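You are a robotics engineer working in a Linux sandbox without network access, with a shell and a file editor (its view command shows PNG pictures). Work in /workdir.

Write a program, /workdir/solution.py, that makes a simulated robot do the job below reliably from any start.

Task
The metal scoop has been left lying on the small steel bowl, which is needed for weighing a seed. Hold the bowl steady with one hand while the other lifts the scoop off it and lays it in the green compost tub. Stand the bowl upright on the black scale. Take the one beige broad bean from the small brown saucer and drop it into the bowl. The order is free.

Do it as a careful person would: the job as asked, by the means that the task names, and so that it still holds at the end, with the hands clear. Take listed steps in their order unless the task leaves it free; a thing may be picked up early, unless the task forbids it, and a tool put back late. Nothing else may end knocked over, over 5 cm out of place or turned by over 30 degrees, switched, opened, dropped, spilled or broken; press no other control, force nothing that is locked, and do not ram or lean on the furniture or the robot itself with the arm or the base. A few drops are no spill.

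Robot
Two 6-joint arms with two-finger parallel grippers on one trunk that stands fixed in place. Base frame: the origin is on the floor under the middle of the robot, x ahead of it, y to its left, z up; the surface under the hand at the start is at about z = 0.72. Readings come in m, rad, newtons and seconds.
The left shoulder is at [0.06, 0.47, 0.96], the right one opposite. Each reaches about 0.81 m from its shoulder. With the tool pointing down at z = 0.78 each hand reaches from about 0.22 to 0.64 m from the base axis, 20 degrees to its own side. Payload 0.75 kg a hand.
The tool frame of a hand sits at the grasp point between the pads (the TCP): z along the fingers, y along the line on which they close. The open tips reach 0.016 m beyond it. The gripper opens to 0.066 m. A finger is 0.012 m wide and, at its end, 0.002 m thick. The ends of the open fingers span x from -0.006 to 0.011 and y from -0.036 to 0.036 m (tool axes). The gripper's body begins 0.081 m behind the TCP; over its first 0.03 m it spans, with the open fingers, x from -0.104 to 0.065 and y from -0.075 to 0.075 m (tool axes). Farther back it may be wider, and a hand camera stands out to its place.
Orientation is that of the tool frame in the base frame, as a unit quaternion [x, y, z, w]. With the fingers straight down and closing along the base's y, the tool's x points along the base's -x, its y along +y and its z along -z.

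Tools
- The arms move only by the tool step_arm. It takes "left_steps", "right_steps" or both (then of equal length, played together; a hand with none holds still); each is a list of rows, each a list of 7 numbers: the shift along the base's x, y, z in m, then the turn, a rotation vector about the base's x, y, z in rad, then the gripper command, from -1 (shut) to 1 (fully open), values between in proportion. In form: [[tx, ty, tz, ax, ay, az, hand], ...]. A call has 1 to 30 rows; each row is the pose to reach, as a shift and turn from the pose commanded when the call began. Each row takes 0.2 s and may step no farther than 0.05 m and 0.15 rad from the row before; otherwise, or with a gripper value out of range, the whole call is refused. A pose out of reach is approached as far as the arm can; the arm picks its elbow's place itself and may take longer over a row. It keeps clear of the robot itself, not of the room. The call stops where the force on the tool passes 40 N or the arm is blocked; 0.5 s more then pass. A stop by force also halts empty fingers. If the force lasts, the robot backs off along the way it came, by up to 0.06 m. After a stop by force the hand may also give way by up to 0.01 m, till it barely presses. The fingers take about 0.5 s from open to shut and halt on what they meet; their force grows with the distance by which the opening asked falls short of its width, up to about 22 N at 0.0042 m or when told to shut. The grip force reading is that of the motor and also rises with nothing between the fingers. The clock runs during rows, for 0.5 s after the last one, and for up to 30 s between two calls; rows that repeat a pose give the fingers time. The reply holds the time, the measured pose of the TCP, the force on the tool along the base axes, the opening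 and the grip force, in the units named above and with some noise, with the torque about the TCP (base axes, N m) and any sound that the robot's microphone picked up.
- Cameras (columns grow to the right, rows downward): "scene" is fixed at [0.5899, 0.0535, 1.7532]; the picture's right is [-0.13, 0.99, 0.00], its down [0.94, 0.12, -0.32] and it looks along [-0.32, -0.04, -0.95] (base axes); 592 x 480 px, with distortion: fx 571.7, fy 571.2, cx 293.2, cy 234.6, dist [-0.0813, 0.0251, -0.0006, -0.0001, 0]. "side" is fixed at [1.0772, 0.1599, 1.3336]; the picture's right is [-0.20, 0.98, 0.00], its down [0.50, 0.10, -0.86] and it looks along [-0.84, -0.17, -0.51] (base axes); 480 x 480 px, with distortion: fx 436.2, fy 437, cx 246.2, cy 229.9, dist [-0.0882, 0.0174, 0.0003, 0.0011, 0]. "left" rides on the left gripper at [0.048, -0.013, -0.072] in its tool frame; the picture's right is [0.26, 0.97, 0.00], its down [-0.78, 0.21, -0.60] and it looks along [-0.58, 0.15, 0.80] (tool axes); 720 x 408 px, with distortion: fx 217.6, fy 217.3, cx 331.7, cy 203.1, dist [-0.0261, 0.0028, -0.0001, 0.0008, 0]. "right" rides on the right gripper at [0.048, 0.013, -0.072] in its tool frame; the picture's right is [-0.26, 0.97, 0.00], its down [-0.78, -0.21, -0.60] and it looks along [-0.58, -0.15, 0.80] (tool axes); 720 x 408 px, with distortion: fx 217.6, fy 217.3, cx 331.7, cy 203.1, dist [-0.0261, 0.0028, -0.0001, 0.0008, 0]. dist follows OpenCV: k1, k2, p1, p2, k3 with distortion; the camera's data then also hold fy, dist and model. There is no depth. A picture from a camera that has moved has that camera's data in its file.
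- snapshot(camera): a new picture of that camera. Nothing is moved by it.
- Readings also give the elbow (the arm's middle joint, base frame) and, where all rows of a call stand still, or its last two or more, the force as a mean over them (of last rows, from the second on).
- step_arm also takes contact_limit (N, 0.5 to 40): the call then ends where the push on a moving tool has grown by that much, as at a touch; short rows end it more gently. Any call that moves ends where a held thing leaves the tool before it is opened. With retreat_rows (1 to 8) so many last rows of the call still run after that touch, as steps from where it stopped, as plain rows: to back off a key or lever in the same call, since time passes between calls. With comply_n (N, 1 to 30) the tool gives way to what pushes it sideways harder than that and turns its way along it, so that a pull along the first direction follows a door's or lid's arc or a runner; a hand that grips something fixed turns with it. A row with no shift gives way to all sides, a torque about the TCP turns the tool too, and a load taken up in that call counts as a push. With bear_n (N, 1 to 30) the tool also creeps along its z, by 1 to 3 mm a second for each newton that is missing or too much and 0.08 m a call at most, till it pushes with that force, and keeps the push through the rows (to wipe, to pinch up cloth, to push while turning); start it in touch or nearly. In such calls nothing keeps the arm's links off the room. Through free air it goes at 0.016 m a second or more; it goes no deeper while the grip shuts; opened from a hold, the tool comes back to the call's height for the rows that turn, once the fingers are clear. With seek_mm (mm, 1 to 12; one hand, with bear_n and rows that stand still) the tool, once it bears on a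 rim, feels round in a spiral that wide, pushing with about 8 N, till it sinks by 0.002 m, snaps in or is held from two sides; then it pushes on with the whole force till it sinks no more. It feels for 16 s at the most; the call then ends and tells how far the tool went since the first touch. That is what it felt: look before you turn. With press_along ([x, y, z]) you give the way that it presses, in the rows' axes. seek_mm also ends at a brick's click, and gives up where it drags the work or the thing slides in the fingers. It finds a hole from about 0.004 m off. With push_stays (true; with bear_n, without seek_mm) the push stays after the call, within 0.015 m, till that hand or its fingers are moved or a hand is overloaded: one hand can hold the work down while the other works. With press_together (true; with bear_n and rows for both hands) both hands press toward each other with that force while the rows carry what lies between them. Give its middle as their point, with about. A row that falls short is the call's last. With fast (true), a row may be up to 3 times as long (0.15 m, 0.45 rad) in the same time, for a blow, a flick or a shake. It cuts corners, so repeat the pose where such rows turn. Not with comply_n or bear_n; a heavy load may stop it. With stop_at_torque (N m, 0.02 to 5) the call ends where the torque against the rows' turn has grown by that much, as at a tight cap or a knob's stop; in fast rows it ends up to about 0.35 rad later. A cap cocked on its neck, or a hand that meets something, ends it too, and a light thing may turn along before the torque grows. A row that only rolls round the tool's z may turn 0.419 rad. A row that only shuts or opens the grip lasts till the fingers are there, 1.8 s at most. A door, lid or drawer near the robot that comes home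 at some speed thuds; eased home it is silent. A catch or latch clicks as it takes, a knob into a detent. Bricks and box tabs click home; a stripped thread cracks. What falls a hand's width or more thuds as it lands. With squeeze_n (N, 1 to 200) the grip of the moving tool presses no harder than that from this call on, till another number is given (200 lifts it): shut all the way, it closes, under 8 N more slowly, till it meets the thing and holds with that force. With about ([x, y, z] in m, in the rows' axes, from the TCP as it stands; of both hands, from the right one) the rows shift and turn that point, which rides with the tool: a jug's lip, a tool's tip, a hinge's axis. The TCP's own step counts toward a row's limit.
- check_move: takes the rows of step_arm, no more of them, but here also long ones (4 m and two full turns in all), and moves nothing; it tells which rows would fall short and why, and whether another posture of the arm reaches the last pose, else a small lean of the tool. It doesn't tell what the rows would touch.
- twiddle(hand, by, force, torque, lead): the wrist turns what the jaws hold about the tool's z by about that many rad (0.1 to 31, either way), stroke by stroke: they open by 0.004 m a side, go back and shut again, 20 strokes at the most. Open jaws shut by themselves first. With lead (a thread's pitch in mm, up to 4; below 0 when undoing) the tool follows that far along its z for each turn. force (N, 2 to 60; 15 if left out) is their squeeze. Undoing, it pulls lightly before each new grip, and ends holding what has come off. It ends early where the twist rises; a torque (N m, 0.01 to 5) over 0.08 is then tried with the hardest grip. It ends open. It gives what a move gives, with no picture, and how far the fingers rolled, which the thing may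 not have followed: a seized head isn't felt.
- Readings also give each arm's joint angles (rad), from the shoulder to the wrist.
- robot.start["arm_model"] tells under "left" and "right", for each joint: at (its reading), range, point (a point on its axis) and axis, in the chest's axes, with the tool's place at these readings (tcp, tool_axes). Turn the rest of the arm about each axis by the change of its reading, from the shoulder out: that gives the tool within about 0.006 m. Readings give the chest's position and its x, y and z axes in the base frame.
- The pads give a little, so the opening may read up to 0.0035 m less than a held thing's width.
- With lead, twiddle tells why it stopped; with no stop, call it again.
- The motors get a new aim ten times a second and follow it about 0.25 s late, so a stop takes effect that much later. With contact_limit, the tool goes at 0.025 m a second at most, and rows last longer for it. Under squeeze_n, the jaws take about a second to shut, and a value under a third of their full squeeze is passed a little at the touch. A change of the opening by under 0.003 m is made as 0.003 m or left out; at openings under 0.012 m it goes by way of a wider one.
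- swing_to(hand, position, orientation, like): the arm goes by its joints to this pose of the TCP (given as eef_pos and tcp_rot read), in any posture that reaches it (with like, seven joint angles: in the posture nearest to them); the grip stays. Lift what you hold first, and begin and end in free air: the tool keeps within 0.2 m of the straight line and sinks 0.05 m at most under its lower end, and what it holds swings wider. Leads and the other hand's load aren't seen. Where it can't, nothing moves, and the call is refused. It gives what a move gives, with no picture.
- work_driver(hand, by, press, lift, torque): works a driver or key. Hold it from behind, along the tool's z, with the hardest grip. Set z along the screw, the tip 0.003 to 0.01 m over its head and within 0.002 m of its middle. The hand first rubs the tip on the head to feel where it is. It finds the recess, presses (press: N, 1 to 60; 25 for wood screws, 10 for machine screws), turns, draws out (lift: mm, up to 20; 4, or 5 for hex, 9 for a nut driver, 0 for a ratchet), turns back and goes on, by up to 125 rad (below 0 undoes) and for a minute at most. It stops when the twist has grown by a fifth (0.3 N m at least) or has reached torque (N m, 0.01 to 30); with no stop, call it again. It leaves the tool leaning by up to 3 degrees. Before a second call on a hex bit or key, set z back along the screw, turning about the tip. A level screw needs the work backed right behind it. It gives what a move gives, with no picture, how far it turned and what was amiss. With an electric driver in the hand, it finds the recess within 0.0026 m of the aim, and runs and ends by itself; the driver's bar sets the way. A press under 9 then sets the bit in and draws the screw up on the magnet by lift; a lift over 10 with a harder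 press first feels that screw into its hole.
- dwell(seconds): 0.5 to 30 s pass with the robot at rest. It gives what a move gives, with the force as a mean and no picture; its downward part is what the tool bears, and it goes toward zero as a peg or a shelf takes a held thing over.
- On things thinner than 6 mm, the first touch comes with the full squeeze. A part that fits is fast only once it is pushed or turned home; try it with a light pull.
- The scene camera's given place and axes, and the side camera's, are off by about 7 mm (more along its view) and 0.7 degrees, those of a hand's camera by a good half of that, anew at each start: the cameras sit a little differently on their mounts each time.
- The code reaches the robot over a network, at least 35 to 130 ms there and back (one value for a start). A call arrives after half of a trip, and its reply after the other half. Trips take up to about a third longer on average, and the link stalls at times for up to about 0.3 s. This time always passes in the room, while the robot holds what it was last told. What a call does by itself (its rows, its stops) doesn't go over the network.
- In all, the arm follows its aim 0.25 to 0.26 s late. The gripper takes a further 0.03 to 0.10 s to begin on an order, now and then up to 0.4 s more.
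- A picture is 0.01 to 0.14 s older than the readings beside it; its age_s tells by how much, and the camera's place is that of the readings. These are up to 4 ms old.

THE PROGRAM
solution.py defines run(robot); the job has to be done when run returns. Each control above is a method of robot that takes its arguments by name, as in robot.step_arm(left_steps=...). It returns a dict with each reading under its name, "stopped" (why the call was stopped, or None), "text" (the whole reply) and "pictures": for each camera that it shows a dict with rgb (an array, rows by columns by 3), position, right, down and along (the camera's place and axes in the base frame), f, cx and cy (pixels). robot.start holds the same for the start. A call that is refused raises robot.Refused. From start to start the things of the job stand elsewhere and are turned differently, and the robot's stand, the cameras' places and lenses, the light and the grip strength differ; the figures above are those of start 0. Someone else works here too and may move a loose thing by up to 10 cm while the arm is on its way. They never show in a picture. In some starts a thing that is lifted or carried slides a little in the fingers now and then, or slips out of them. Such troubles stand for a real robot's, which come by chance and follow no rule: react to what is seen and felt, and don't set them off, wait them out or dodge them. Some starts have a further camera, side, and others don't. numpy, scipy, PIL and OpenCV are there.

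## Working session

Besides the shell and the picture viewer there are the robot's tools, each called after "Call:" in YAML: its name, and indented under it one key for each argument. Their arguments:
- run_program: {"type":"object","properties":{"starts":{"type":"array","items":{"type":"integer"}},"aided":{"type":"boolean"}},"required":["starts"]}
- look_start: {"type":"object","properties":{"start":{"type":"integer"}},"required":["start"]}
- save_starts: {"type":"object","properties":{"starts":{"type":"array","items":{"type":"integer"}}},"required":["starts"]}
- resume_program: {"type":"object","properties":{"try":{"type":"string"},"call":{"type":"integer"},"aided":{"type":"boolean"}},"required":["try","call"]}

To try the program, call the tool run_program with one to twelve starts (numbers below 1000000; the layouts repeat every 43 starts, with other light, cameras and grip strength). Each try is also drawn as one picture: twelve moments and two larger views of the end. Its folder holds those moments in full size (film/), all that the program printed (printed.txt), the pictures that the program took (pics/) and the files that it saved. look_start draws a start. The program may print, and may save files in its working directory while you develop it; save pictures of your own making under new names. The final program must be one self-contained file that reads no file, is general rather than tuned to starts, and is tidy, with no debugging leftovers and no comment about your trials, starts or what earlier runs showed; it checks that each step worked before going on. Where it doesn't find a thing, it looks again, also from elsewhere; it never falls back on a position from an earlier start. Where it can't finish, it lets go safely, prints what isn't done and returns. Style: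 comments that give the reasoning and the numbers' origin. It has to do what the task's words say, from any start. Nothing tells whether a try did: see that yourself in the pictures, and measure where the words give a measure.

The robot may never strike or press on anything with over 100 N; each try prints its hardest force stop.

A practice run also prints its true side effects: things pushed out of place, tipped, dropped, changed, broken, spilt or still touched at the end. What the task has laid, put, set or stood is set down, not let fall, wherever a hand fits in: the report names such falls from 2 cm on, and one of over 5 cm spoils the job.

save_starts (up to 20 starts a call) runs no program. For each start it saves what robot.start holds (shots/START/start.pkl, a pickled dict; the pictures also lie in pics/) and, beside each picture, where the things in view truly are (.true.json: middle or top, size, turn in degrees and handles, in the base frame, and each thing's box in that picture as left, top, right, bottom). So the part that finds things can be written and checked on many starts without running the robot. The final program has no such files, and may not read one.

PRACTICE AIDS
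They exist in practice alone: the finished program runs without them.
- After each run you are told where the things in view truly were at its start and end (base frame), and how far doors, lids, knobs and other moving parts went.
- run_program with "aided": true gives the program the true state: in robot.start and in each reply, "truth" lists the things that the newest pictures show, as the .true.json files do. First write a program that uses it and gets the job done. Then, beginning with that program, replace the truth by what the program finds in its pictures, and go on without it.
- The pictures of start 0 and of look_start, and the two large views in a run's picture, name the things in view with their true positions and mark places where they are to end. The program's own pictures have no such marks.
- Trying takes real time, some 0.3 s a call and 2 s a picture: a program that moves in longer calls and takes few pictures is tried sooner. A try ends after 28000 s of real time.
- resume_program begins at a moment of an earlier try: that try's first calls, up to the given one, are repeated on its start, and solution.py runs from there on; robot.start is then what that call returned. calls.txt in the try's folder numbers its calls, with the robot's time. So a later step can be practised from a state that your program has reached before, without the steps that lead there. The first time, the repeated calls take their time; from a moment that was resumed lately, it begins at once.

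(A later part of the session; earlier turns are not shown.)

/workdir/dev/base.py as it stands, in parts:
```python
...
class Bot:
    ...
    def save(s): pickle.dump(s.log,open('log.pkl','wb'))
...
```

View /workdir/runs/026_start1001/film.png

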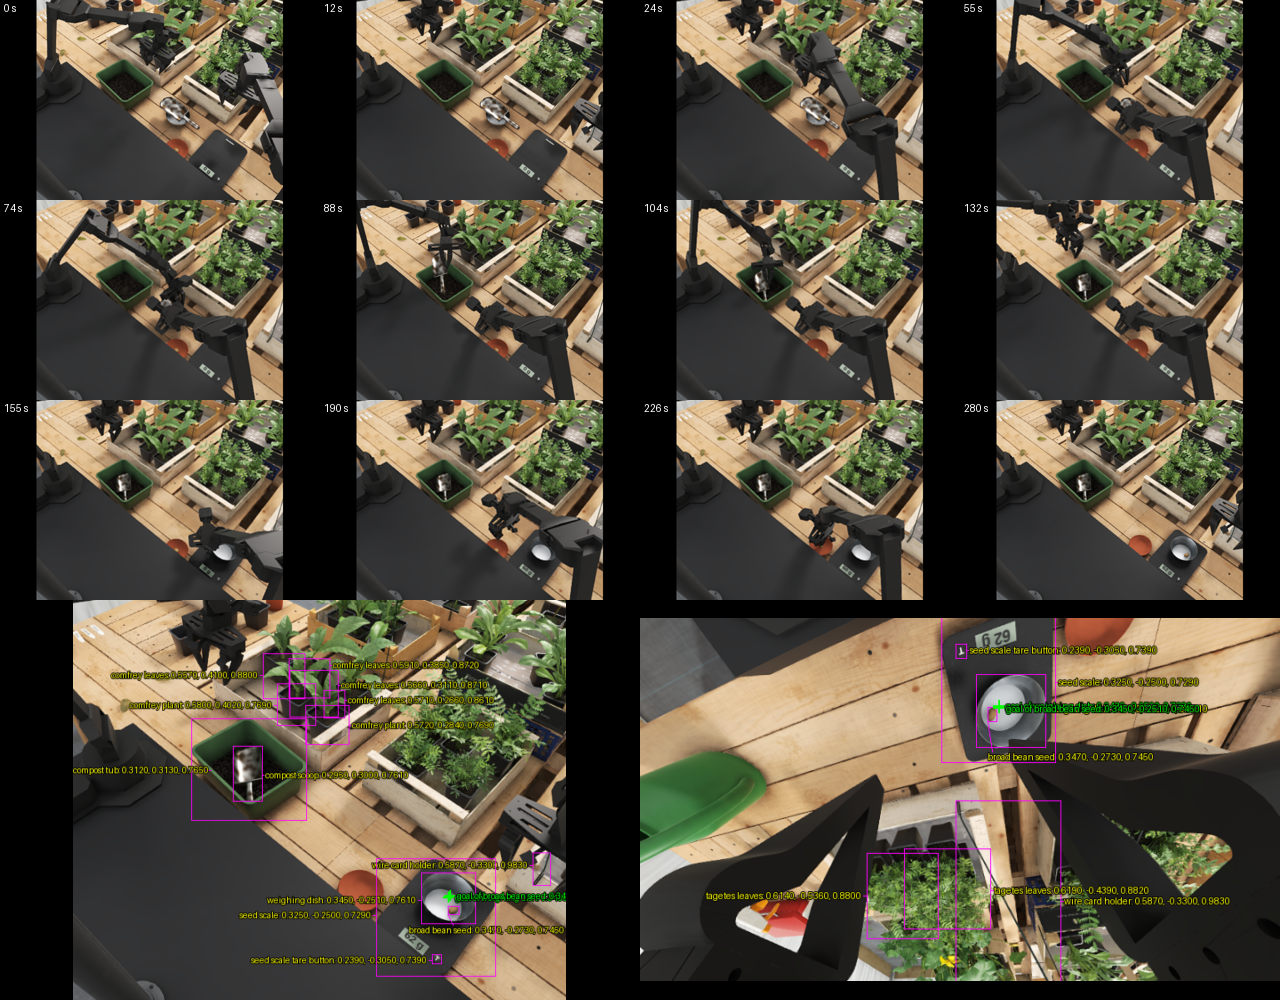

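View /workdir/runs/026_start2003/film.png

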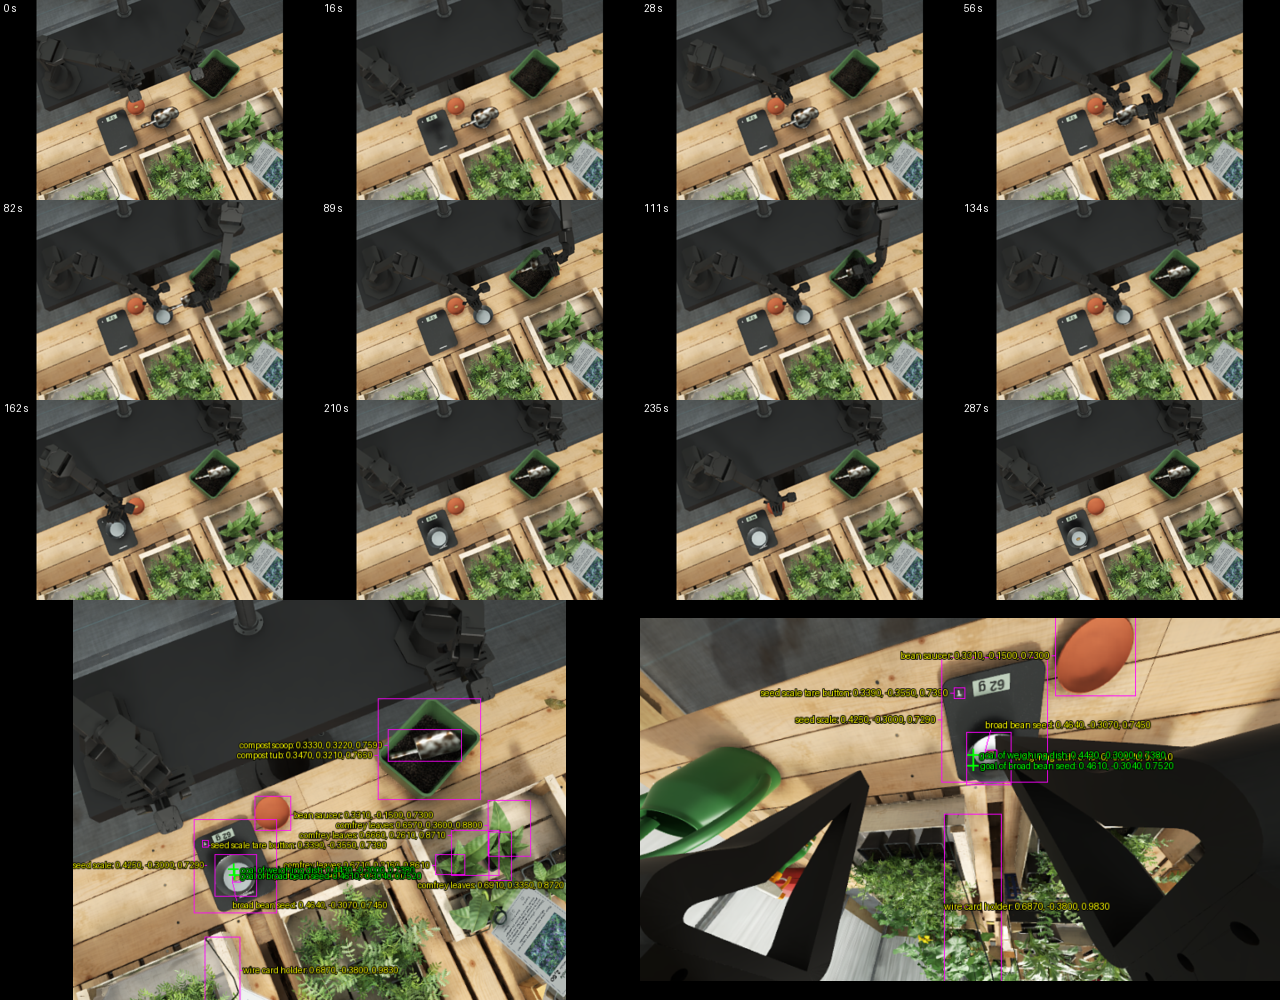

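```bash
cd /workdir && sed -n 740,1120p solution.py
```

```text
    def __init__(self, robot, side):
        super().__init__(robot, side)
        self.sign = 1 if side == "left" else -1
        self.shift, self.records = np.zeros(3), []      # the camera's error, in the tool's axes
        self.tip = np.zeros(2)                          # how far the reading is tipped (rad)
        self.load, self.hold = None, None               # the held shape and its place in the hand
        self.taken = None                               # the pose in which it was taken
        self.calibrate(robot.start["pictures"][side])

    def calibrate(self, picture):
        """Fit the camera's place to the outline of the fingers' ends in the last pictures.

        The black fingers show only against the bench, so several backgrounds are needed.
        """
        view = View(picture)
        view.eye, view.axes = self.pose.inverse().of(view.eye), view.axes @ self.pose.R
        spots, normals = [], []
        for side in (1, -1):
            corners = finger(FINGER_END, self.gap, side)
            for a, b, count in zip(corners, corners[1:], (10, 6, 12)):
                spots.append(a + (b - a) * np.linspace(0.12, 0.88, count)[:, None])
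                normals.append(side * np.cross(unit(spots[-1] - view.eye), unit(b - a)))
        spots = np.vstack(spots)
        pixel = unit(np.vstack(normals)) * np.linalg.norm(spots - view.eye, axis=1, keepdims=True) / view.focus[0]
        self.records = self.records[-7:] + [(view, spots, pixel)]

        def score(shifts):
            total = 0.0
            for (view, spots, pixel), grey in zip(self.records, greys):
                inside, outside = (view.sample(grey, spots + way * offset * pixel - shifts[:, None]) for way in (-1, 1))
                total = total + np.tanh((outside - inside) / (inside + outside + 30) * 3).mean(1)
            return total / len(greys)

        # From coarse to fine: a camera sits about 4 mm off its given place, and 16 mm at the worst.
        self.shift = np.zeros(3)
        for offset, spread, count in ((8.0, 0.007, 600), (3.0, 0.002, 200), (1.2, 0.0007, 120)):
            greys = [cv2.GaussianBlur(view.rgb.mean(2, np.float32), (0, 0), 0.55 * offset)
                     for view, _, _ in self.records]
            self.shift = search(score, self.shift, [spread] * 3, 6, count)

    def fingers(self):
        """The fingers' convex parts in the base frame."""
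        return [self.pose.of(finger(part, self.gap, side)) for part in FINGER_PARTS for side in (1, -1)]

    def carried(self):
        """The load's convex parts, with 4 mm for the doubt in its hold."""
        parts = self.load.parts if self.load else []
        return [padded((self.pose @ self.hold).of(corners), 0.004) for corners, _ in parts]

    def bulk(self):
        """Convex parts that enclose the whole arm, as others see it; its links are 8 cm thick."""
        wrist = self.pose.back(0.2).p
        links = [padded([wrist, self.elbow], 0.06), padded([self.elbow, self.shoulder], 0.06)]
        return self.fingers() + [padded(self.pose.of(part), 0.01) for part in HAND_PARTS] + links + self.carried()

    def look(self, past_load=True):
        """A new picture, with the fingers and, if need be, the load left out."""
        picture = self.robot.snapshot(camera=self.side)["pictures"][self.side]
        if self.gap > 0.012 and not self.load:      # the fingers' inner edges show only with a gap between them
            self.calibrate(picture)
        view = View(picture)
        view.eye = view.eye + self.pose.R @ self.shift
        view.pivot, view.tip, view.tip_doubt = self.pose.p, self.tip, 0.06      # rad: half the largest error
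        view.hide(self.fingers() + [view.as_seen(DECK, self.tip)] + (self.carried() if past_load else []))
        return view

    def look_over(self, point):
        """A picture from 30 cm above the bench; the point lies 5 cm ahead, where the fingers leave it free."""
        self.withdraw()
        self.opening = OPEN
        self.go(self.nearest(Place([point[0] - 0.05, point[1], 1.02], LOOKING)), 0.2)
        return self.look()

    def hover(self, point):
        """Go to 12 cm over a point for a closer look, but keep the open fingers off the deck."""
        self.withdraw()
        self.opening = OPEN
        self.go(self.nearest(self.as_read(Place([max(point[0], ROOMY_X), point[1], point[2] + 0.12], SIDEWAYS))))

    def enter(self, pose):
        """Feel along the fingers up to a pose. Returns whether they met something, with 8 N or so, on the way."""
        distance = (pose.p - self.pose.p) @ pose.R[:, 2]
        return self.feel(pose.back(distance), pose.R[:, 2], distance, 0.005, 0.004)

    def take(self, shape, hold, squeeze=200):
        """Shut the fingers on a thing whose place in the hand is to be `hold`."""
        self.grip(0, squeeze)
        if self.gap < EMPTY:
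            raise Trouble(f"the fingers shut beside the {shape.name}")
        self.load, self.hold, self.taken = shape, hold, self.pose

    def check_grip(self):
        if self.gap < EMPTY:
            raise Trouble(f"the {self.load.name} is not between the fingers")

    def check_hold(self):
        """Measure how the load sits in the fingers; it may have slid or swung about them."""
        # A bowl may hang 9 degrees (0.15 rad) askew; its turn about its own axis does not show.
        doubt = np.array([0.02, 0.02, 0.008, 0.15, 0.15, 0.01])
        view = self.look(past_load=False)
        found = view.fit_slanted(self.load, self.true_pose() @ self.hold, doubt, (6.0, 3.0, 1.5))
        if found.quality > self.load.sure:
            self.hold = self.true_pose().inverse() @ found

    def release(self, opening):
        """Open the fingers on a load that has got to its place."""
        self.check_grip()
        self.load = None
        self.grip(opening)

    def let_go(self):
        """Set a load down where it was taken from or, failing that, right where it is; then park."""
        if self.load:
            if np.linalg.norm(self.pose.p - self.taken.p) > 0.015:
                try:
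                    self.carry(self.nearest(self.taken.moved(UP * 0.1)))
                    self.go(self.taken.moved(UP * 0.012), 0.06)
                except Trouble as trouble:
                    print(f"let_go: {trouble}")
                self.lower(self.pose, self.pose.p[2] - BENCH)
            self.load = None
            self.grip(self.gap + 0.017)
        self.park()

    def as_read(self, pose):
        """What the readings are to be when the hand truly has this pose."""
        return Place(pose.p, turn([*self.tip, 0]) @ pose.R)

    def true_pose(self):
        """The reading without its tip."""
        return Place(self.pose.p, turn([*-self.tip, 0]) @ self.pose.R)

    def overreach(self, pose):
        """By how much a pose lies beyond easy reach; the wrist is 20 cm behind the TCP."""
        return np.linalg.norm(pose.back(0.2).p - self.shoulder) - REACH

    def first_fit(self, postures, pose_for):
        """The first of these postures whose pose is in easy reach from 12 cm off, and 6 mm clear of the deck."""
        for posture in postures:
            pose = self.as_read(pose_for(posture))
            there = self.overreach(pose) < 0 and self.line(pose.back(0.12))
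            path = there and self.line(pose, q=there[-1])
            nearer = pose.moved([-0.006, 0, 0])
            # A wrist that is straighter than 0.25 rad has to spin for every small step.
            if path and path[-1][4] > 0.25 and self.clear_at([nearer.back(0.12), nearer]):
                return posture
        raise Trouble(f"the {self.side} hand finds no posture for {np.round(pose.p, 2)}")

    def nearest(self, pose):
        """The pose, drawn toward the shoulder until the arm gets there."""
        inward = unit((self.shoulder - pose.p) * [1, 1, 0])
        for distance in np.arange(0, 0.4, 0.02):
            near = pose.moved(inward * distance)
            if self.overreach(near) < 0.005 and self.line(near):
                return near
        raise Trouble(f"the {self.side} hand does not get near {np.round(pose.p, 2)}")

    def carry(self, pose):
        """Take the load to a pose: up first, then across, and only then turned and down."""
        load, goal = self.pose @ self.hold, pose @ self.hold
        rise = UP * max(goal.p[2] - load.p[2], 0.0)
        across = (goal.p - load.p) * [1, 1, 0]
        if rise[2] > 0.01:
            self.go(self.pose.moved(rise), 0.08)
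        if np.linalg.norm(across) > 0.1 and self.line(self.pose.moved(across / 2)):
            self.go(self.pose.moved(across / 2), 0.12)
        self.go(pose, 0.1)
        self.check_grip()

    def withdraw(self):
        """Out along the fingers and up, to above everything on the bench."""
        if self.pose.p[2] < CLEAR - 0.01:
            self.go(self.pose.back(0.04), 0.06)
            self.go(self.nearest(self.pose.moved(UP * max(CLEAR - self.pose.p[2], 0.0))))

    def park(self):
        """To the hand's own side, out of the other arm's and the fixed cameras' way."""
        self.withdraw()
        self.opening = OPEN
        rest = Place([0.29, 0.35 * self.sign, 1.05], LOOKING)
        if np.linalg.norm(rest.p - self.pose.p) > 0.03:
            self.go(rest, 0.25)


# ---------------------------------------------------------------- the job

# How far a loose scoop may be off a guess, in place and in turn (rad).
LOOSE = np.array([0.04, 0.04, 0.025, 0.4, 0.4, 0.4])
# Compost and shadows fit a grey outline with a quality of up to 0.4, so a thing found anew has to do better.
CLUTTER = 0.44


def pinch(rim, outward, slope, lean, depth):
    """The pose in which the fingertips are `depth` along the fingers beyond a wall's rim."""
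    R = astride(outward, slope, lean)
    return Place(rim + R[:, 2] * depth - R @ TIPS, R)


def apart(a, b):
    """The level distance between two places."""
    return np.linalg.norm((a.p - b.p)[:2])


def near_side(stack):
    """The level way across the scoop on the bowl that points toward the robot."""
    across = heading(stack.yaw + 90)
    return across if across[0] < 0 else -across


def berth(tub, points):
    """The shift that puts these points on the tub's base with most room to its walls and the deck; and that room."""
    ways = np.vstack([tub.R.T[:2], -tub.R.T[:2], heading(180)])
    # The tub's flaring walls guide a scoop in, but it would stay lying on the deck: 6 mm more for that.
    walls = np.r_[TUB_INSIDE, TUB_INSIDE, tub.p[0] - FREE_X[0] - 0.006] - (points @ ways.T).max(0)
    steps = np.arange(-0.12, 0.12, 0.002)       # half the tub's length either way
    shifts = box(steps, steps, (-points[:, 2].min(),))
    gaps = walls - shifts @ ways.T
    # A soft least gap, so that the other gaps are evened out as well.
    best = np.exp(-gaps / 0.005).sum(1).argmin()
    return tub.p + shifts[best], gaps[best].min()


class Job:
    """The three steps, their checks and what is known of the things.

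    Each step first looks at how things stand, so it can be called again after a mishap.
    """

    def __init__(self, robot):
        self.robot = robot
        self.left, self.right = Hand(robot, "left"), Hand(robot, "right")
        self.fixed = [camera for camera in ("scene", "side") if camera in robot.start["pictures"]]
        self.places = {}        # where each thing was last seen or let go, by its name
        self.tub_marks = {}     # where each fixed camera saw the tub at that time
        self.attitude = None    # the left hand's tilt in the tub, with its camera toward x

    # ------------------------------------------------------------ finding things

    def overview(self, camera):
        """A fixed camera's picture, with the arms and the deck left out."""
        picture = self.robot.snapshot(camera=camera)["pictures"][camera]
        view = View(picture)
        view.hide(self.left.bulk() + self.right.bulk() + [DECK])
        return view

    def hints(self, hand, shape, height):
        """Places to look at: the last known one, what the fixed cameras show, then all along the bench."""
        if shape.name in self.places:
            yield Place([*self.places[shape.name].p[:2], height], self.places[shape.name].R)
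        for camera in self.fixed:
            if not hand.load:
                hand.park()
            # 45 cm round this point takes in all of the bench that the hand can work on.
            found = self.overview(camera).find(shape, Place([MID_X, 0.1 * hand.sign, height], np.eye(3)), 0.45)
            if found.quality > 0.8 * max(shape.sure, CLUTTER):
                yield Place([*found.p[:2], height], found.R)
        if not hand.load:
            for y in (0.1, 0.3, -0.1):      # the looks overlap by half
                yield Place([MID_X, y * hand.sign, height], np.eye(3))

    def spot(self, hand, shape, view, hint, reach=0.18):
        """A thing's place in a hand's view, noted, or None if it does not show there.

        The usual reach allows for a thing moved by 10 cm and for the error of a hint. Half of the
        outline has to be in sight, or a tenth where the load fills the picture.
        """
        found = view.track(shape, hint) if hand.load else view.find(shape, hint, reach)
        if found.quality < max(shape.sure, CLUTTER) or found.sight < (0.1 if hand.load else 0.5):
            return None
        hand.tip, self.places[shape.name] = found.tip, found
        return found

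    def locate(self, hand, shape, height=BENCH, outlook=None):
        """Find a thing with a hand's camera. Returns that view; a loaded hand looks from `outlook(place)`."""
        for hint in self.hints(hand, shape, height):
            if hand.load:
                hand.carry(hand.nearest(hand.as_read(outlook(hint))))
            view = hand.look() if hand.load else hand.look_over(hint.p)
            if self.spot(hand, shape, view, hint):
                return view
        raise Trouble(f"the {shape.name} is not to be seen")

    def follow(self, hand, shape, slack):
        """Look at a thing again; it has to lie within `slack` of where it was. Returns the view."""
        view, last = hand.look(), self.places[shape.name]
        found = view.track(shape, last)
        if found.quality > shape.sure:
            hand.tip, self.places[shape.name] = found.tip, found
        if found.quality <= shape.sure or apart(found, last) > slack:
            raise Trouble(f"the {shape.name} is not where it was")
        return view

    def close_in(self, hand, grasp, see, stages, within):
        """Go toward the pose `grasp()` in stages, looking anew at each. Returns that pose.

        The joints have play that the readings do not show, so a sideways step right before
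        the thing cannot be trusted. The last stage is therefore approached again until the
        picture shows the fingers in line, `within` so much along the way that they close.
        """
        def stage(distance, slack):
            hand.go(hand.as_read(grasp()).back(distance), max(0.04, 1.2 * distance))
            see(slack)

        # The reading's error changes by up to 4 cm with the posture, but little between stages.
        for distance, slack in zip(stages, (0.05, 0.025, 0.025)):
            stage(distance, slack)
        for _ in range(4):
            pose = hand.as_read(grasp())
            miss = np.abs(pose.inverse().of(hand.pose.p))
            if miss[1] < within and miss[0] < 0.005:
                return pose
            hand.go(pose.back(stages[-1] + 0.012), 0.04, learn=False)
            stage(stages[-1], 0.025)
        raise Trouble(f"the {hand.side} hand does not get in line")

    # ------------------------------------------------------------ the scoop

    def hold_bowl(self, shape):
        """Pinch the rim on the robot's side, where the scoop leaves it free."""
        hand = self.right

        def grasp(lean):
            bowl = self.places[shape.name]
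            outward = near_side(bowl) if shape is STACK else heading(side)
            rim = bowl.p + outward * BOWL_RADIUS + UP * BOWL_HEIGHT
            return pinch(rim, outward, BOWL_SLOPE, lean, 0.016)     # the upper third of the wall

        # A bare bowl within 16 cm of the deck leaves the hand no room behind it, and is taken from the left.
        side = 180 if self.places[shape.name].p[0] > FREE_X[0] + 0.16 else 90
        # A lean of 16 degrees keeps 3 cm from the left gripper; more gains reach, less bends the wrist.
        lean = hand.first_fit((16, 24, 32, 38, 8, 0), grasp)
        hand.opening = 0.019    # the inner finger has 23 mm between the rim and the scoop
        pose = self.close_in(hand, lambda: grasp(lean), lambda slack: self.follow(hand, shape, slack),
                             (0.12, 0.06, 0.027), 0.003)
        if hand.enter(pose):
            raise Trouble("a fingertip has met the bowl")
        hand.take(BOWL, grasp(lean).inverse() @ self.places[shape.name])

    def wall_grasp(self, slope):
        """The left hand on the scoop's far wall, leaning toward the mouth as far as its camera lets it."""
        scoop, far = self.places[STACK.name] @ ON_BOWL, -near_side(self.places[STACK.name])
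        # At the trough's second station the wall is highest, and near the scoop's balance.
        rim = scoop.of([0.016, 0.0369 * np.sign(far @ scoop.R[:, 1]), 0.0153])
        return pinch(rim, far, slope, 40, 0.023)

    def draw_bowl(self, shift):
        """Slide the held bowl along the bench, let it settle and grip it anew."""
        hand = self.right
        hand.go(hand.pose.moved(shift + 0.001 * UP), 0.02)
        self.places[STACK.name] = self.places[STACK.name].moved(shift)
        hand.release(0.012)
        hand.take(BOWL, hand.hold)

    def take_scoop(self):
        """Pinch the scoop on the bowl, which the right hand holds."""
        hand = self.left
        hand.opening = 0.026    # a centimetre of room on either side of the curved wall
        hand.go(hand.nearest(hand.as_read(self.wall_grasp(5)).back(0.13)))
        self.follow(hand, STACK, 0.05)

        def short(slope):
            # At full reach friction alone reads 32 of the 40 N that stop the arm; 12 mm less make it 27.
            return hand.overreach(hand.as_read(self.wall_grasp(slope))) + 0.012

        # Sloping outward keeps the hands apart, but each degree costs 2 mm of reach.
        slope = 8 - np.clip(short(8) / 0.002, 0, 6)
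        if short(slope) > 0.005:
            self.draw_bowl(unit((hand.shoulder - self.right.pose.p) * [1, 1, 0]) * short(slope))
        pose = self.close_in(hand, lambda: self.wall_grasp(slope), lambda slack: self.follow(hand, STACK, slack),
                             (0.075, 0.042), 0.004)
        if hand.enter(pose):
            raise Trouble("a fingertip has met the scoop")
        self.right.rest_a_while()
        self.right.check_grip()
        # The wall flares by 21 degrees where it is pinched, so the scoop rolls until it lies along the pads.
        stack, pose = self.places[STACK.name], self.wall_grasp(slope)
        along = np.cross(near_side(stack), UP) @ pose.R
        rolled = Place(np.zeros(3), turn(along * np.radians(slope - 21)))
        hand.take(SCOOP, rolled @ pose.inverse() @ stack @ ON_BOWL)
        self.places[SCOOP.name] = hand.true_pose() @ hand.hold
        # In the tub the hand may lean by 29 degrees, or its camera would meet the rim.
```

```bash
cd /workdir && sed -n 1310,1505p solution.py; sed -n 110,308p solution.py
```

```text
    # ------------------------------------------------------------ the bowl

    def stand_bowl(self):
        """Lift the held bowl over the saucer's height, carry it over the pan and lower it till it stands."""
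        hand = self.right
        if hand.pose.p[2] < hand.taken.p[2] + 0.02:
            hand.go(hand.pose.moved(UP * 0.04), 0.05)
        hand.check_hold()

        def over(scale, height):
            # With the hand at this side of the bowl, its camera looks across the scale; near
            # the deck it has to be farther round.
            side = 130 if scale.p[0] > FREE_X[0] + 0.12 else 90
            turned = about_z(side - azimuth_of(hand.hold.inverse().p))
            return Place(scale.of(PAN + UP * height), turned) @ hand.hold.inverse()

        def outlook(scale):
            # From 5 cm short of the pan the camera sees the display and a corner past the bowl.
            pose = over(scale, 0.035)
            return pose.moved(pose.R[:, 0] * [0.05, 0.05, 0])

        self.locate(hand, SCALE, outlook=outlook)
        hand.go(hand.as_read(over(self.places[SCALE.name], 0.025)), 0.06)
        hand.check_hold()
        self.follow(hand, SCALE, 0.025)
        pose = hand.as_read(over(self.places[SCALE.name], 0.01))
        hand.go(pose, 0.04)
        if not hand.lower(pose, 0.03):
            raise Trouble("the bowl does not meet the pan")
        self.places[BOWL.name] = Place((hand.true_pose() @ hand.hold).p, np.eye(3))
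        hand.release(0.018)

    def bowl_on_scale(self):
        """How far from the pan's middle the bowl stands, or None if it is not upright on the scale; and the view."""
        view = self.locate(self.right, SCALE)
        scale = self.places[SCALE.name]
        pan = Place(scale.of(PAN), np.eye(3))
        view.settle(scale.tip, 0.004)
        bowl = self.spot(self.right, BOWL_ON_SCALE, view, pan, 0.08)
        return bowl and apart(bowl, pan), view

    def move_bowl(self):
        """The second step. A bowl that is not in the hand is taken from wherever it stands."""
        hand = self.right
        if not hand.load:
            off = self.bowl_on_scale()[0]
            if off is not None and off < ON_PAN:
                return
            if off is None:
                self.places.setdefault(BOWL.name, self.places[STACK.name])
                self.locate(hand, BOWL)
            self.hold_bowl(BOWL if off is None else BOWL_ON_SCALE)
        self.stand_bowl()
        off = self.bowl_on_scale()[0]
        if off is None or off > ON_PAN:
            raise Trouble("the bowl does not stand on the scale's pan")

    # ------------------------------------------------------------ the bean

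    def bean_in(self, shape, floor, slack):
        """Look at a dish again. Returns whether the bean lies on its floor, and notes where."""
        view = self.follow(self.right, shape, slack)
        dish = self.places[shape.name]
        view.settle(dish.tip, 0.001)
        found = view.find(BEAN, dish.moved(UP * floor), 0.035)
        there = found.quality > BEAN.sure and apart(found, dish) < 0.04     # either floor is 38 mm in radius at most
        if there:
            self.places[BEAN.name] = found
        return there

    def bean_at(self, guess, slack):
        """Look for the bean on the bench or the scale. Returns whether it lies near a guess, and notes where."""
        view = self.right.look()
        view.settle(self.right.tip, 0.001)
        on_scale = (np.abs(self.places[SCALE.name].inverse().of(guess.p)) < SCALE.corners.max(0))[:2].all()
        found = view.find(STRAY_BEAN, Place([*guess.p[:2], BENCH + SCALE_HEIGHT * on_scale], guess.R), slack)
        there = found.quality > STRAY_BEAN.sure
        if there:
            self.places[BEAN.name] = found
        return there

    def locate_stray_bean(self):
        """Search round where it was lost, the saucer and the bowl, and look closer at whatever might be it."""
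        hand = self.right
        for near in [self.places[name].p for name in (BEAN.name, SAUCER.name, BOWL.name) if name in self.places]:
            view = hand.look_over(near + [0.035, 0, 0])
            view.settle(hand.tip, 0.004)
            for _ in range(3):
                found = view.find(STRAY_BEAN, Place([*near[:2], BENCH], np.eye(3)), 0.2)
                if found.quality < 0.8 * STRAY_BEAN.sure:
                    break
                hand.hover(found.p)
                if self.bean_at(found, 0.04):
                    return
                view.hide([view.as_seen(padded([found.p], 0.03), view.tip)])
        raise Trouble("the bean is not to be seen")

    def take_bean(self, still_there):
        """Pinch the bean across its width, with the fingertips down on what it lies on."""
        hand = self.right

        def see(slack):
            if not still_there(slack):
                raise Trouble("the bean is not where it was")

        def grasp(posture):
            bean, (skew, lean, tip) = self.places[BEAN.name], posture
            # Of the two ways round, the one nearer to -120 degrees suits the wrist's roll and clears the deck.
            side = -120 + wrap(bean.yaw + 120, 180) + skew
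            R = turn(-np.radians(tip) * heading(side)) @ leaning(side + 180, lean, side)
            # As the hand leans, only the lower corner of a fingertip gets below the bean's widest line.
            return Place(bean.p - R @ (TIPS - [0.00015 * lean, 0, 0]), R)

        # Best is a hand straight down, across the bean. Near the deck it has to tip, lean or be skewed.
        postures = (0, 0, 0), (0, 0, 3), (0, 0, 6), (0, 15, 3), (-15, 25, 6), (-30, 25, 6), (-30, 35, 6)
        posture = hand.first_fit(postures, grasp)
        hand.opening = 0.028    # 6 mm of room on either side of the bean
        pose = self.close_in(hand, lambda: grasp(posture), see, (0.12, 0.05, 0.02), 0.003).moved(UP * 0.006)
        hand.go(pose, 0.03, learn=False)
        if not hand.lower(pose, 0.02):
            raise Trouble("the fingertips do not meet what the bean lies on")
        # 10 N hold a seed of a gram or two many times over, and are less apt to flick it out than 22.
        hand.take(BEAN, Place(TIPS, np.diag([1.0, -1.0, -1.0])), 10)
        hand.go(hand.pose.moved(UP * 0.03), 0.05)
        hand.check_grip()

    def draw_saucer(self):
        """Hook the shut fingertips inside the saucer's far wall and draw it out from the deck."""
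        hand = self.right
        R = turn([0, np.radians(10), 0]) @ SIDEWAYS     # leaning away from the deck

        def hook(saucer, radius):
            return Place(saucer.p + [radius, 0, SAUCER_FLOOR + 0.006] - R @ TIPS, R)

        hand.opening = 0
        pose = self.close_in(hand, lambda: hook(self.places[SAUCER.name], 0.024),
                             lambda slack: self.follow(hand, SAUCER, slack), (0.04,), 0.005)
        hand.enter(pose)
        saucer = self.places[SAUCER.name]
        self.places[SAUCER.name] = saucer = Place([ROOMY_X, *saucer.p[1:]], saucer.R)
        # 6 mm over the floor, the fingertips meet the wall 34 mm from the middle.
        hand.go(hand.as_read(hook(saucer, 0.034)), 0.02, learn=False)
        hand.go(hand.as_read(hook(saucer, 0.028)).back(0.02), 0.04)

    def fetch_bean(self):
        """Take the bean from the saucer or, if it has got away, from where it lies."""
        hand = self.right
        self.locate(hand, SAUCER)
        hand.hover(self.places[SAUCER.name].p)
        in_saucer = self.bean_in(SAUCER, SAUCER_FLOOR, 0.05)
        # The last 7 mm are made up by tipping the hand.
        if in_saucer and self.places[SAUCER.name].p[0] < ROOMY_X - 0.007:
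            self.draw_saucer()
            hand.hover(self.places[SAUCER.name].p)
            in_saucer = self.bean_in(SAUCER, SAUCER_FLOOR, 0.05)
        if in_saucer:
            self.take_bean(lambda slack: self.bean_in(SAUCER, SAUCER_FLOOR, slack))
        else:
            self.locate_stray_bean()
            self.take_bean(lambda slack: self.bean_at(self.places[BEAN.name], slack))

    def drop_bean(self):
        """Carry the bean in 25 mm over the rim and let it go 1 cm over the floor, so that it cannot bounce out."""
        hand = self.right

        def over(bowl):
            return Place(bowl.p + UP * (BOWL_FLOOR + 0.014) - SIDEWAYS @ TIPS, SIDEWAYS)

        self.locate(hand, BOWL_ON_SCALE, BENCH + SCALE_HEIGHT, lambda bowl: over(bowl).back(0.055))
        pose = hand.as_read(over(self.places[BOWL.name]))
        # The fingers have 27 mm of room at the rim, so from within 2 cm they can go straight in.
        if apart(pose, hand.pose) > 0.02:
            pose = self.close_in(hand, lambda: over(self.places[BOWL.name]),
                                 lambda slack: self.follow(hand, BOWL_ON_SCALE, slack), (0.055,), 0.005)
        hand.go(pose, 0.05)
        hand.release(hand.gap + 0.012)
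        hand.go(pose.back(0.08), 0.08)

    def bean_in_bowl(self):
        self.right.hover(self.places[BOWL.name].p)
        return self.bean_in(BOWL_ON_SCALE, BOWL_FLOOR, 0.05)

    def move_bean(self):
        """The third step. Someone may shift the bowl while the hand is away, so it is checked on the pan again."""
        if self.right.load is not BEAN:
            if BEAN.name in self.places:
                self.move_bowl()
                if self.bean_in_bowl():
                    return
            self.fetch_bean()
        self.drop_bean()
        self.move_bowl()
        if not self.bean_in_bowl():
            raise Trouble("the bean does not lie in the bowl")

    # ------------------------------------------------------------ the whole
    wall = UP * np.cos(slope) + outward * np.sin(slope)
    return tool_frame(-(wall * np.cos(lean) + along * np.sin(lean)), along)


# ---------------------------------------------------------------- moving an arm

OPEN = 0.066                            # widest opening of the fingers
TIPS = np.array([0.0034, 0.0, 0.016])   # the middle of the fingertips, in the tool's axes
JOINTS = [0, 1, 3, 4, 5, 6]             # the third of the seven listed joints is fixed


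class Arm:
    """One arm, moved along straight lines with its joints' friction made up for.

    A moving joint trails its command: at the shoulder by 1 to 2 cm at the fingertips. The
    lag has four parts: a constant, the sag under the arm's weight, the friction, and the
    friction that this weight adds. Each joint is commanded ahead of its path by that lag,
    and the four parts are learnt from every move (a Kalman filter for each joint).
    """

    # The parts (rad, and rad per metre of lever) from waist to wrist, as to-and-fro
    # moves measure them, and how far they may be off.
    LAG = np.array([[0, 0, 0.002, 0], [0, 0, 0.005, 0.035], [0, 0, 0.001, 0.03],
                    [0, 0, 0.001, 0.03], [0, 0, 0.002, 0.03], [0, 0, 0.002, 0]], float)
    LAG_DOUBT = np.array([0.02, 0.03, 0.002, 0.008])

    def __init__(self, robot, side):
        self.robot, self.side = robot, side
        start = robot.start
        model = start["arm_model"][side]
        chest, axes = np.array(start["chest position"]), np.array(start["chest axes"])
        self.rest = np.array(model["at"])[JOINTS]
        self.limits = np.array(model["range"])[JOINTS]
        self.points = chest + np.array(model["point"])[JOINTS] @ axes
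        self.axes = unit(np.array(model["axis"])[JOINTS] @ axes)
        self.rest_p = chest + np.array(model["tcp"]) @ axes
        self.rest_R = Rotation.from_matrix((np.array(model["tool_axes"]) @ axes).T).as_matrix()
        self.shoulder = self.points[1]
        self.sense(start)
        self.aim = self.pose                # the pose last commanded
        self.opening = OPEN
        self.way = np.zeros(6)              # the way that each joint last turned
        self.lag = self.LAG.copy()
        self.doubt = np.array([np.diag(self.LAG_DOUBT ** 2)] * 6)

    def sense(self, reply):
        def reading(name):
            return np.array(reply[f"{self.side}_{name}"], float)
        self.pose = Place(reading("eef_pos"), Rotation.from_quat(reading("tcp_rot")).as_matrix())
        self.gap, self.elbow = float(reading("finger_gap")), reading("elbow")
        # The joint readings are coarser than the tool's, so they only seed the angles.
        seed = reading("joint angles")[JOINTS]
        self.q = self.inverse(self.pose, seed, margin=-1.0)
        if self.q is None:
            self.q = seed

    def forward(self, q):
        """The tool's pose and the Jacobian at these joint angles."""
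        R, shift = np.eye(3), np.zeros(3)
        axes, points = [], []
        for axis, point, step in zip(self.axes, self.points, turn(self.axes * (q - self.rest)[:, None])):
            axes.append(R @ axis)
            points.append(R @ point + shift)
            shift = shift + R @ (point - step @ point)
            R = R @ step
        p = R @ self.rest_p + shift
        return Place(p, R @ self.rest_R), np.hstack([np.cross(axes, p - np.array(points)), axes]).T

    def inverse(self, pose, seed, margin=0.06):
        """The joint angles near `seed` for a pose, or None if it is not `margin` (rad) within their range."""
        q = np.array(seed)
        for _ in range(40):
            at, jacobian = self.forward(q)
            miss = np.r_[pose.p - at.p, rotvec(pose.R @ at.R.T)]
            if np.abs(miss).max() < 2e-5:
                inside = (q > self.limits[:, 0] + margin) & (q < self.limits[:, 1] - margin)
                return q if inside.all() else None
            step = jacobian.T @ np.linalg.solve(jacobian @ jacobian.T + 1e-6 * np.eye(6), miss)
            q += step / max(1.0, np.abs(step).max() / 0.3)
        return None

    def line(self, pose, speed=0.15, q=None):
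        """Joint angles, row by row, along the straight line to a pose; None if it has a gap.

        The line starts and ends slowly, since a joint that arrives fast coasts on.
        """
        q = self.q if q is None else q
        start = self.forward(q)[0]
        shift, swing = pose.p - start.p, rotvec(pose.R @ start.R.T)
        # The peak speed is 1.5 times the mean, 0.5 rad/s for a turn, and a row lasts 0.2 s.
        seconds = 1.5 * max(np.linalg.norm(shift) / speed, np.linalg.norm(swing) / 0.5)
        path = []
        for share in (1 - np.cos(np.linspace(0, np.pi, int(seconds / 0.2) + 3)[1:])) / 2:
            before, q = q, self.inverse(Place(start.p + shift * share, turn(swing * share) @ start.R), q)
            if q is None or np.abs(q - before).max() > 0.6:    # a leap like that is the wrist flipping over
                return None
            path.append(q)
        return path

    def lag_terms(self, q):
        """What the lag's four parts are multiplied by. The weight acts 12 cm behind the TCP."""
        pose, jacobian = self.forward(q)
        lever = jacobian[2] - np.cross(jacobian[3:].T, 0.12 * pose.R[:, 2])[:, 2]
        return np.column_stack([np.ones(6), lever, self.way, self.way * np.abs(lever)])

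    def command_for(self, q):
        return self.forward(q + (self.lag_terms(q) * self.lag).sum(1))[0]

    def play(self, path, learn=True):
        """Follow a path of joint angles."""
        poses, start, peak = [self.aim], self.q, self.q
        for q in path:
            # A joint changes its way only for more than 1 mrad: half a millimetre at most.
            turns = (np.abs(q - peak) > 0.001) & ((q - peak) * self.way <= 0)
            self.way = np.where(turns, np.sign(q - peak), self.way)
            peak = np.where((q - peak) * self.way > 0, q, peak)
            last, pose = poses[-1], self.command_for(q)
            shift, swing = pose.p - last.p, rotvec(pose.R @ last.R.T)
            # A row may step by 0.05 m and 0.15 rad, and a call has 30 rows.
            rows = int(max(np.linalg.norm(shift) / 0.048, np.linalg.norm(swing) / 0.145)) + 1
            poses += [Place(last.p + shift * k / rows, turn(swing * k / rows) @ last.R) for k in range(1, rows + 1)]
        poses = poses[1:] + [poses[-1]]
        for first in range(0, len(poses), 30):
            self.send(poses[first:first + 30])
        # The constant drifts by about 8 mrad for each radian that the arm travels.
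        self.doubt[:, 0, 0] += (0.008 * np.linalg.norm(self.q - start)) ** 2 + 0.0005 ** 2
        if learn:
            terms = self.lag_terms(path[-1])
            spread = np.einsum("jab,jb->ja", self.doubt, terms)
            gain = spread / ((spread * terms).sum(1, keepdims=True) + 0.001 ** 2)
            self.lag += gain * (path[-1] - self.q)[:, None]
            self.doubt -= gain[:, :, None] * spread[:, None, :]

    def rows(self, poses):
        """Poses as the argument of step_arm and check_move."""
        hand = 2 * self.opening / OPEN - 1
        steps = [np.r_[pose.p - self.aim.p, rotvec(pose.R @ self.aim.R.T), hand].tolist() for pose in poses]
        return {f"{self.side}_steps": steps}

    def send(self, poses, **options):
        """Command these poses as they are, and take the new readings."""
        reply = self.robot.step_arm(**self.rows(poses), **options)
        self.sense(reply)
        self.aim = poses[-1]
        # Friction and sag leave the tool 3 cm off its command at most. Beyond that, or after
        # a stop, the robot has given up the command and holds the pose that it got to.
        if reply["stopped"] or np.linalg.norm(self.aim.p - self.pose.p) > 0.06:
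            self.aim = self.pose
            self.doubt[:, 0, 0] += 0.02 ** 2
            raise Trouble(f"the {self.side} arm was stopped: {reply['stopped'] or 'it fell short'}")

    def clear_at(self, poses):
        """Whether the arm gets through these poses without meeting the robot itself."""
        return "fall short" not in self.robot.check_move(**self.rows(poses))["text"]

    def go(self, pose, speed=0.15, learn=True):
        """Go straight to a pose. A move that is short or may touch something says nothing of the lag."""
        path = self.line(pose, speed)
        if path is None:
            raise Trouble(f"the {self.side} hand does not reach {np.round(pose.p, 2)}")
        self.play(path, learn)

    def feel(self, pose, way, distance, step, give):
        """Go on from a pose in short steps. Returns whether something held the hand back.

        The arm is soft, about 2 N a millimetre, and its force reading is mostly friction.
        So a touch shows best as the tool falling behind: by `give` within two steps, or by
        twice that in all. In free air it loses 2 mm in two steps at the most.
        """
        lags = [max((pose.p - self.pose.p) @ way, 0.0)] * 2
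        for depth in np.linspace(0, distance, int(distance / step + 0.5) + 1)[1:]:
            q = self.inverse(pose.moved(way * depth), self.q)
            if q is None:
                raise Trouble(f"the {self.side} hand is at the end of its reach")
            self.play([q], learn=False)
            lags.append((pose.p - self.pose.p) @ way + depth)
            pressed = lags[-1] - max(lags[-3], 0.0)
            if pressed > give or lags[-1] - max(min(lags), 0.0) > 2 * give:
                # Take the push off again, all but a millimetre.
                self.send([self.aim.moved(-way * max(pressed - 0.001, 0.0))] * 2)
                return True
        return False

    def lower(self, pose, distance):
        """Go down from a pose until something bears the hand, with 6 N or so. Returns whether anything did."""
        return self.feel(pose, -UP, distance, 0.002, 0.0028)

    def rest_a_while(self):
        """Hold still, for fresh readings."""
        self.send([self.aim])

    def grip(self, opening, squeeze=200):
        """Set the fingers and give them the 1.2 s that they may need; 200 N lifts the limit on the squeeze."""
        self.opening = opening
        self.send([self.aim] * 6, squeeze_n=squeeze)


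# ---------------------------------------------------------------- shapes
```

```bash
cd /workdir && tail -45 runs/026_start1001/calls.txt | tr '\n' ';'; echo; ls runs/026_start1001/pics | grep png | tr '\n' ' '; echo; tail -85 runs/026_start2003/calls.txt | tr '\n' ';'; echo;  ls runs/026_start2003/pics | grep png | tr '\n' ' '
```

```text
123 197.6 s step_arm;124 198.6 s step_arm;125 199.6 s step_arm;126 200.6 s step_arm;127 201.6 s step_arm;128 202.7 s step_arm;129 203.7 s step_arm;130 207.7 s step_arm;131 209.5 s step_arm;132 211.5 s step_arm;133 213.5 s step_arm;134 215.3 s step_arm;135 215.5 s snapshot;136 216.5 s check_move;137 216.6 s check_move;138 218.0 s step_arm;139 218.2 s snapshot;140 221.9 s step_arm;141 222.0 s snapshot;142 225.6 s step_arm;143 225.7 s snapshot;144 229.0 s step_arm;145 230.0 s step_arm;146 231.0 s step_arm;147 232.0 s step_arm;148 233.1 s step_arm;149 234.1 s step_arm;150 236.7 s step_arm;151 238.8 s step_arm;152 241.0 s step_arm;153 243.3 s step_arm;154 245.8 s step_arm;155 246.7 s step_arm;156 248.5 s step_arm;157 249.3 s step_arm;158 251.3 s step_arm;159 253.4 s step_arm;160 254.8 s step_arm;161 260.7 s step_arm;162 260.8 s snapshot;163 268.8 s step_arm;164 268.9 s snapshot;165 272.7 s step_arm;166 274.1 s step_arm;167 279.9 s step_arm;
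000_left.png 000_right.png 000_scene.png 000_side.png 003_scene.png 005_left.png 008_scene.png 009_side.png 010_scene.png 012_right.png 015_scene.png 017_right.png 022_right.png 024_right.png 027_right.png 038_left.png 040_left.png 043_left.png 060_scene.png 066_scene.png 106_left.png 108_scene.png 109_side.png 111_right.png 116_right.png 119_right.png 120_right.png 135_right.png 137_scene.png 139_right.png 142_right.png 144_right.png 161_right.png 165_right.png 167_right.png 170_right.png 191_right.png 194_right.png 
84 121.2 s step_arm;85 123.4 s step_arm;86 125.4 s step_arm;87 131.4 s step_arm;88 131.5 s snapshot;89 134.3 s step_arm;90 134.4 s snapshot;91 134.8 s snapshot;92 140.6 s step_arm;93 140.7 s snapshot;94 143.7 s step_arm;95 147.1 s step_arm;96 147.2 s snapshot;97 149.8 s step_arm;98 149.9 s snapshot;99 150.2 s snapshot;100 152.8 s step_arm;101 153.8 s step_arm;102 154.8 s step_arm;103 155.9 s step_arm;104 156.9 s step_arm;105 157.9 s step_arm;106 158.9 s step_arm;107 159.9 s step_arm;108 161.9 s step_arm;109 163.9 s step_arm;110 165.7 s step_arm;111 169.5 s step_arm;112 169.6 s snapshot;113 172.5 s step_arm;114 174.3 s step_arm;115 175.1 s step_arm;116 176.9 s step_arm;117 178.3 s step_arm;118 178.4 s snapshot;119 180.7 s check_move;120 186.9 s step_arm;121 187.0 s snapshot;122 189.9 s step_arm;123 190.0 s snapshot;124 192.1 s step_arm;125 193.9 s step_arm;126 194.7 s step_arm;127 196.5 s step_arm;128 198.6 s step_arm;129 199.8 s step_arm;130 206.0 s step_arm;131 206.1 s snapshot;132 210.0 s step_arm;133 210.1 s snapshot;134 213.0 s step_arm;135 213.1 s snapshot;136 219.7 s step_arm;137 219.8 s snapshot;138 220.8 s check_move;139 222.8 s step_arm;140 222.9 s snapshot;141 226.7 s step_arm;142 226.7 s snapshot;143 230.3 s step_arm;144 230.4 s snapshot;145 233.7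 s step_arm;146 234.7 s step_arm;147 235.7 s step_arm;148 236.7 s step_arm;149 237.7 s step_arm;150 238.7 s step_arm;151 241.7 s step_arm;152 243.7 s step_arm;153 245.7 s step_arm;154 247.9 s step_arm;155 250.3 s step_arm;156 250.4 s snapshot;157 254.3 s step_arm;158 256.3 s step_arm;159 258.9 s step_arm;160 261.1 s step_arm;161 262.3 s step_arm;162 268.1 s step_arm;163 268.2 s snapshot;164 276.1 s step_arm;165 276.2 s snapshot;166 279.9 s step_arm;167 281.2 s step_arm;168 287.1 s step_arm;
000_left.png 000_right.png 000_scene.png 000_side.png 003_scene.png 005_left.png 007_scene.png 008_side.png 009_scene.png 011_right.png 014_scene.png 016_right.png 021_right.png 023_right.png 026_right.png 036_left.png 042_left.png 045_left.png 062_scene.png 063_side.png 068_scene.png 106_left.png 109_scene.png 110_side.png 112_right.png 116_right.png 118_right.png 119_right.png 134_right.png 141_right.png 145_right.png 147_right.png 156_right.png 159_scene.png 161_right.png 163_right.png 167_right.png 169_right.png 171_right.png 185_right.png 193_right.png 196_right.png 
```

```bash
cd /workdir && diff runs/022_start98/solution.py runs/023_start98/solution.py | head -80; cat runs/022_start98/printed.txt | tail -40 | cut -c1-220; cat build.sh; ls src; cat dev/ed.py; cat dev/strip.py
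```

```text
13a14,15
> from functools import cached_property
> 
383c385
< STACK = Shape("bowl with the scoop", "grey", 0.064, 360, 0.385,
---
> STACK = Shape("bowl with the scoop", "grey", 0.064, 360, 0.33,
394c396
< BEAN = Shape("bean", "beige", 0.0035, 180, 0.38, [(BEAN_BODY, "beige")])
---
> BEAN = Shape("bean", "beige", 0.0035, 180, 0.32, [(BEAN_BODY, "beige")])
485c487
<         self.rgb = picture["rgb"].astype(np.float32)
---
>         self.rgb = picture["rgb"]
496d497
<         self.colours = self.classify()
499c500,501
<     def classify(self):
---
>     @cached_property
>     def colours(self):
506c508
<         rgb = cv2.GaussianBlur(self.rgb, (0, 0), 0.7)
---
>         rgb = cv2.GaussianBlur(self.rgb.astype(np.float32), (0, 0), 0.7)
523c525
<         steel = np.maximum(grey * ramp(light, -1.75, -1.25), ramp(self.rgb.min(2), 205, 235))
---
>         steel = np.maximum(grey * ramp(light, -1.75, -1.25), ramp(np.float32(self.rgb.min(2)), 205, 235))
778c780,781
<             greys = [cv2.GaussianBlur(view.rgb.mean(2), (0, 0), 0.55 * offset) for view, _, _ in self.records]
---
>             greys = [cv2.GaussianBlur(view.rgb.mean(2, np.float32), (0, 0), 0.55 * offset)
>                      for view, _, _ in self.records]
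934a938,939
> # Compost and shadows fit a grey outline with a quality of up to 0.4, so a thing found anew has to do better.
> CLUTTER = 0.44
1001c1006
<             if found.quality > 0.8 * shape.sure:
---
>             if found.quality > 0.8 * max(shape.sure, CLUTTER):
1015c1020
<         if found.quality < shape.sure or found.sight < (0.1 if hand.load else 0.5):
---
>         if found.quality < max(shape.sure, CLUTTER) or found.sight < (0.1 if hand.load else 0.5):
1505c1510
<         """Let the bean go from 1 cm over the bowl's floor, so that it cannot bounce out."""
---
>         """Carry the bean in 25 mm over the rim and let it go 1 cm over the floor, so that it cannot bounce out."""
1511,1514c1516,1522
<         self.locate(hand, BOWL_ON_SCALE, BENCH + SCALE_HEIGHT, lambda bowl: over(bowl).back(0.07))
<         pose = self.close_in(hand, lambda: over(self.places[BOWL.name]),
<                              lambda slack: self.follow(hand, BOWL_ON_SCALE, slack), (0.045,), 0.005)
<         hand.go(pose, 0.04)
---
>         self.locate(hand, BOWL_ON_SCALE, BENCH + SCALE_HEIGHT, lambda bowl: over(bowl).back(0.055))
>         pose = hand.as_read(over(self.places[BOWL.name]))
>         # The fingers have 27 mm of room at the rim, so from within 2 cm they can go straight in.
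>         if apart(pose, hand.pose) > 0.02:
>             pose = self.close_in(hand, lambda: over(self.places[BOWL.name]),
>                                  lambda slack: self.follow(hand, BOWL_ON_SCALE, slack), (0.055,), 0.005)
>         hand.go(pose, 0.05)
move_bean: the right arm was stopped: stopped in row 6 (right hand): the held thing left the tool; the commanded pose is now the measured one
Done.
cd /workdir && cat src/a_head.py src/b_arm.py src/c_shapes.py src/d_view.py src/e_hand.py src/f_job.py src/z_debug.py src/z_tubs.py src/z_faults.py > solution.py && python -c "import ast;ast.parse(open('solution.py').read())" && wc solution.py
a_head.py
b_arm.py
c_shapes.py
d_view.py
e_hand.py
f_job.py
z_debug.py
z_faults.py
z_tubs.py
def edit(f,*pairs):
    f='/workdir/src/'+f; d=open(f).read()
    for a,b in zip(pairs[::2],pairs[1::2]):
        assert d.count(a)==1,(d.count(a),a)
        d=d.replace(a,b)
    open(f,'w').write(d)
def between(f,a,b,new):
    f='/workdir/src/'+f; d=open(f).read(); i=d.index(a); j=d.index(b,i+1) if b else len(d)
    open(f,'w').write(d[:i]+new+d[j:])
import re, ast
text = ''.join(open(f'/workdir/src/{n}.py').read() for n in ('a_head', 'b_arm', 'c_shapes', 'd_view', 'e_hand', 'f_job'))
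text = re.sub(r'^ *(TEXT|MOVE|LOWER|LEARN|CALIB|LOOK|FOUND|STEP|MISS|TROUBLE)\(.*\n', '', text, flags=re.M)
text = text[:text.index('def run(robot):')] + 'def run(robot):\n    Job(robot).do()\n'
text = re.sub(r'\n{2,}(# -{64})', r'\n\n\n\1', text)
tree = ast.parse(text)
open('/workdir/final.py', 'w').write(text)
names = [n.name for n in ast.walk(tree) if isinstance(n, (ast.FunctionDef, ast.ClassDef))] + [t.id for n in tree.body if isinstance(n, ast.Assign) for t in ast.walk(n) if isinstance(t, ast.Name) and isinstance(t.ctx, ast.Store)]
print('unused', [n for n in set(names) if len(re.findall(rf'\b{n}\b', text)) < 2])
print('long', [i + 1 for i, l in enumerate(text.split('\n')) if len(l) > 120], len(text.split('\n')), 'lines')
```

```bash
cd /workdir && python - <<'E'
from PIL import Image
d='runs/026_start1001/pics/'
ims=[Image.open(d+n).convert('RGB') for n in ['167_right.png','170_right.png','191_right.png','194_right.png']]
W=Image.new('RGB',(1440,816))
for i,im in enumerate(ims): W.paste(im,((i%2)*720,(i//2)*408))
W.save('/tmp/v.png')
E
grep -l "left the tool" runs/*/printed.txt | while read f; do echo $f; grep -h "left the tool" $f | cut -c1-170; done
```

```text
runs/013_start13/printed.txt
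clear_bowl: the left arm was stopped: stopped in row 13 (left hand): the held thing left the tool; the commanded pose is now the measured one
runs/013_start14/printed.txt
clear_bowl: the left arm was stopped: stopped in row 13 (left hand): the held thing left the tool; the commanded pose is now the measured one
runs/013_start5/printed.txt
clear_bowl: the left arm was stopped: stopped in row 8 (left hand): the held thing left the tool; the commanded pose is now the measured one
runs/017_start12/printed.txt
move_bean: the right arm was stopped: stopped in row 10 (right hand): the held thing left the tool; the commanded pose is now the measured one
runs/022_start98/printed.txt
move_bean: the right arm was stopped: stopped in row 6 (right hand): the held thing left the tool; the commanded pose is now the measured one
runs/026_start1001/printed.txt
move_bean: the right arm was stopped: stopped in row 8 (right hand): the held thing left the tool; the commanded pose is now the measured one
```

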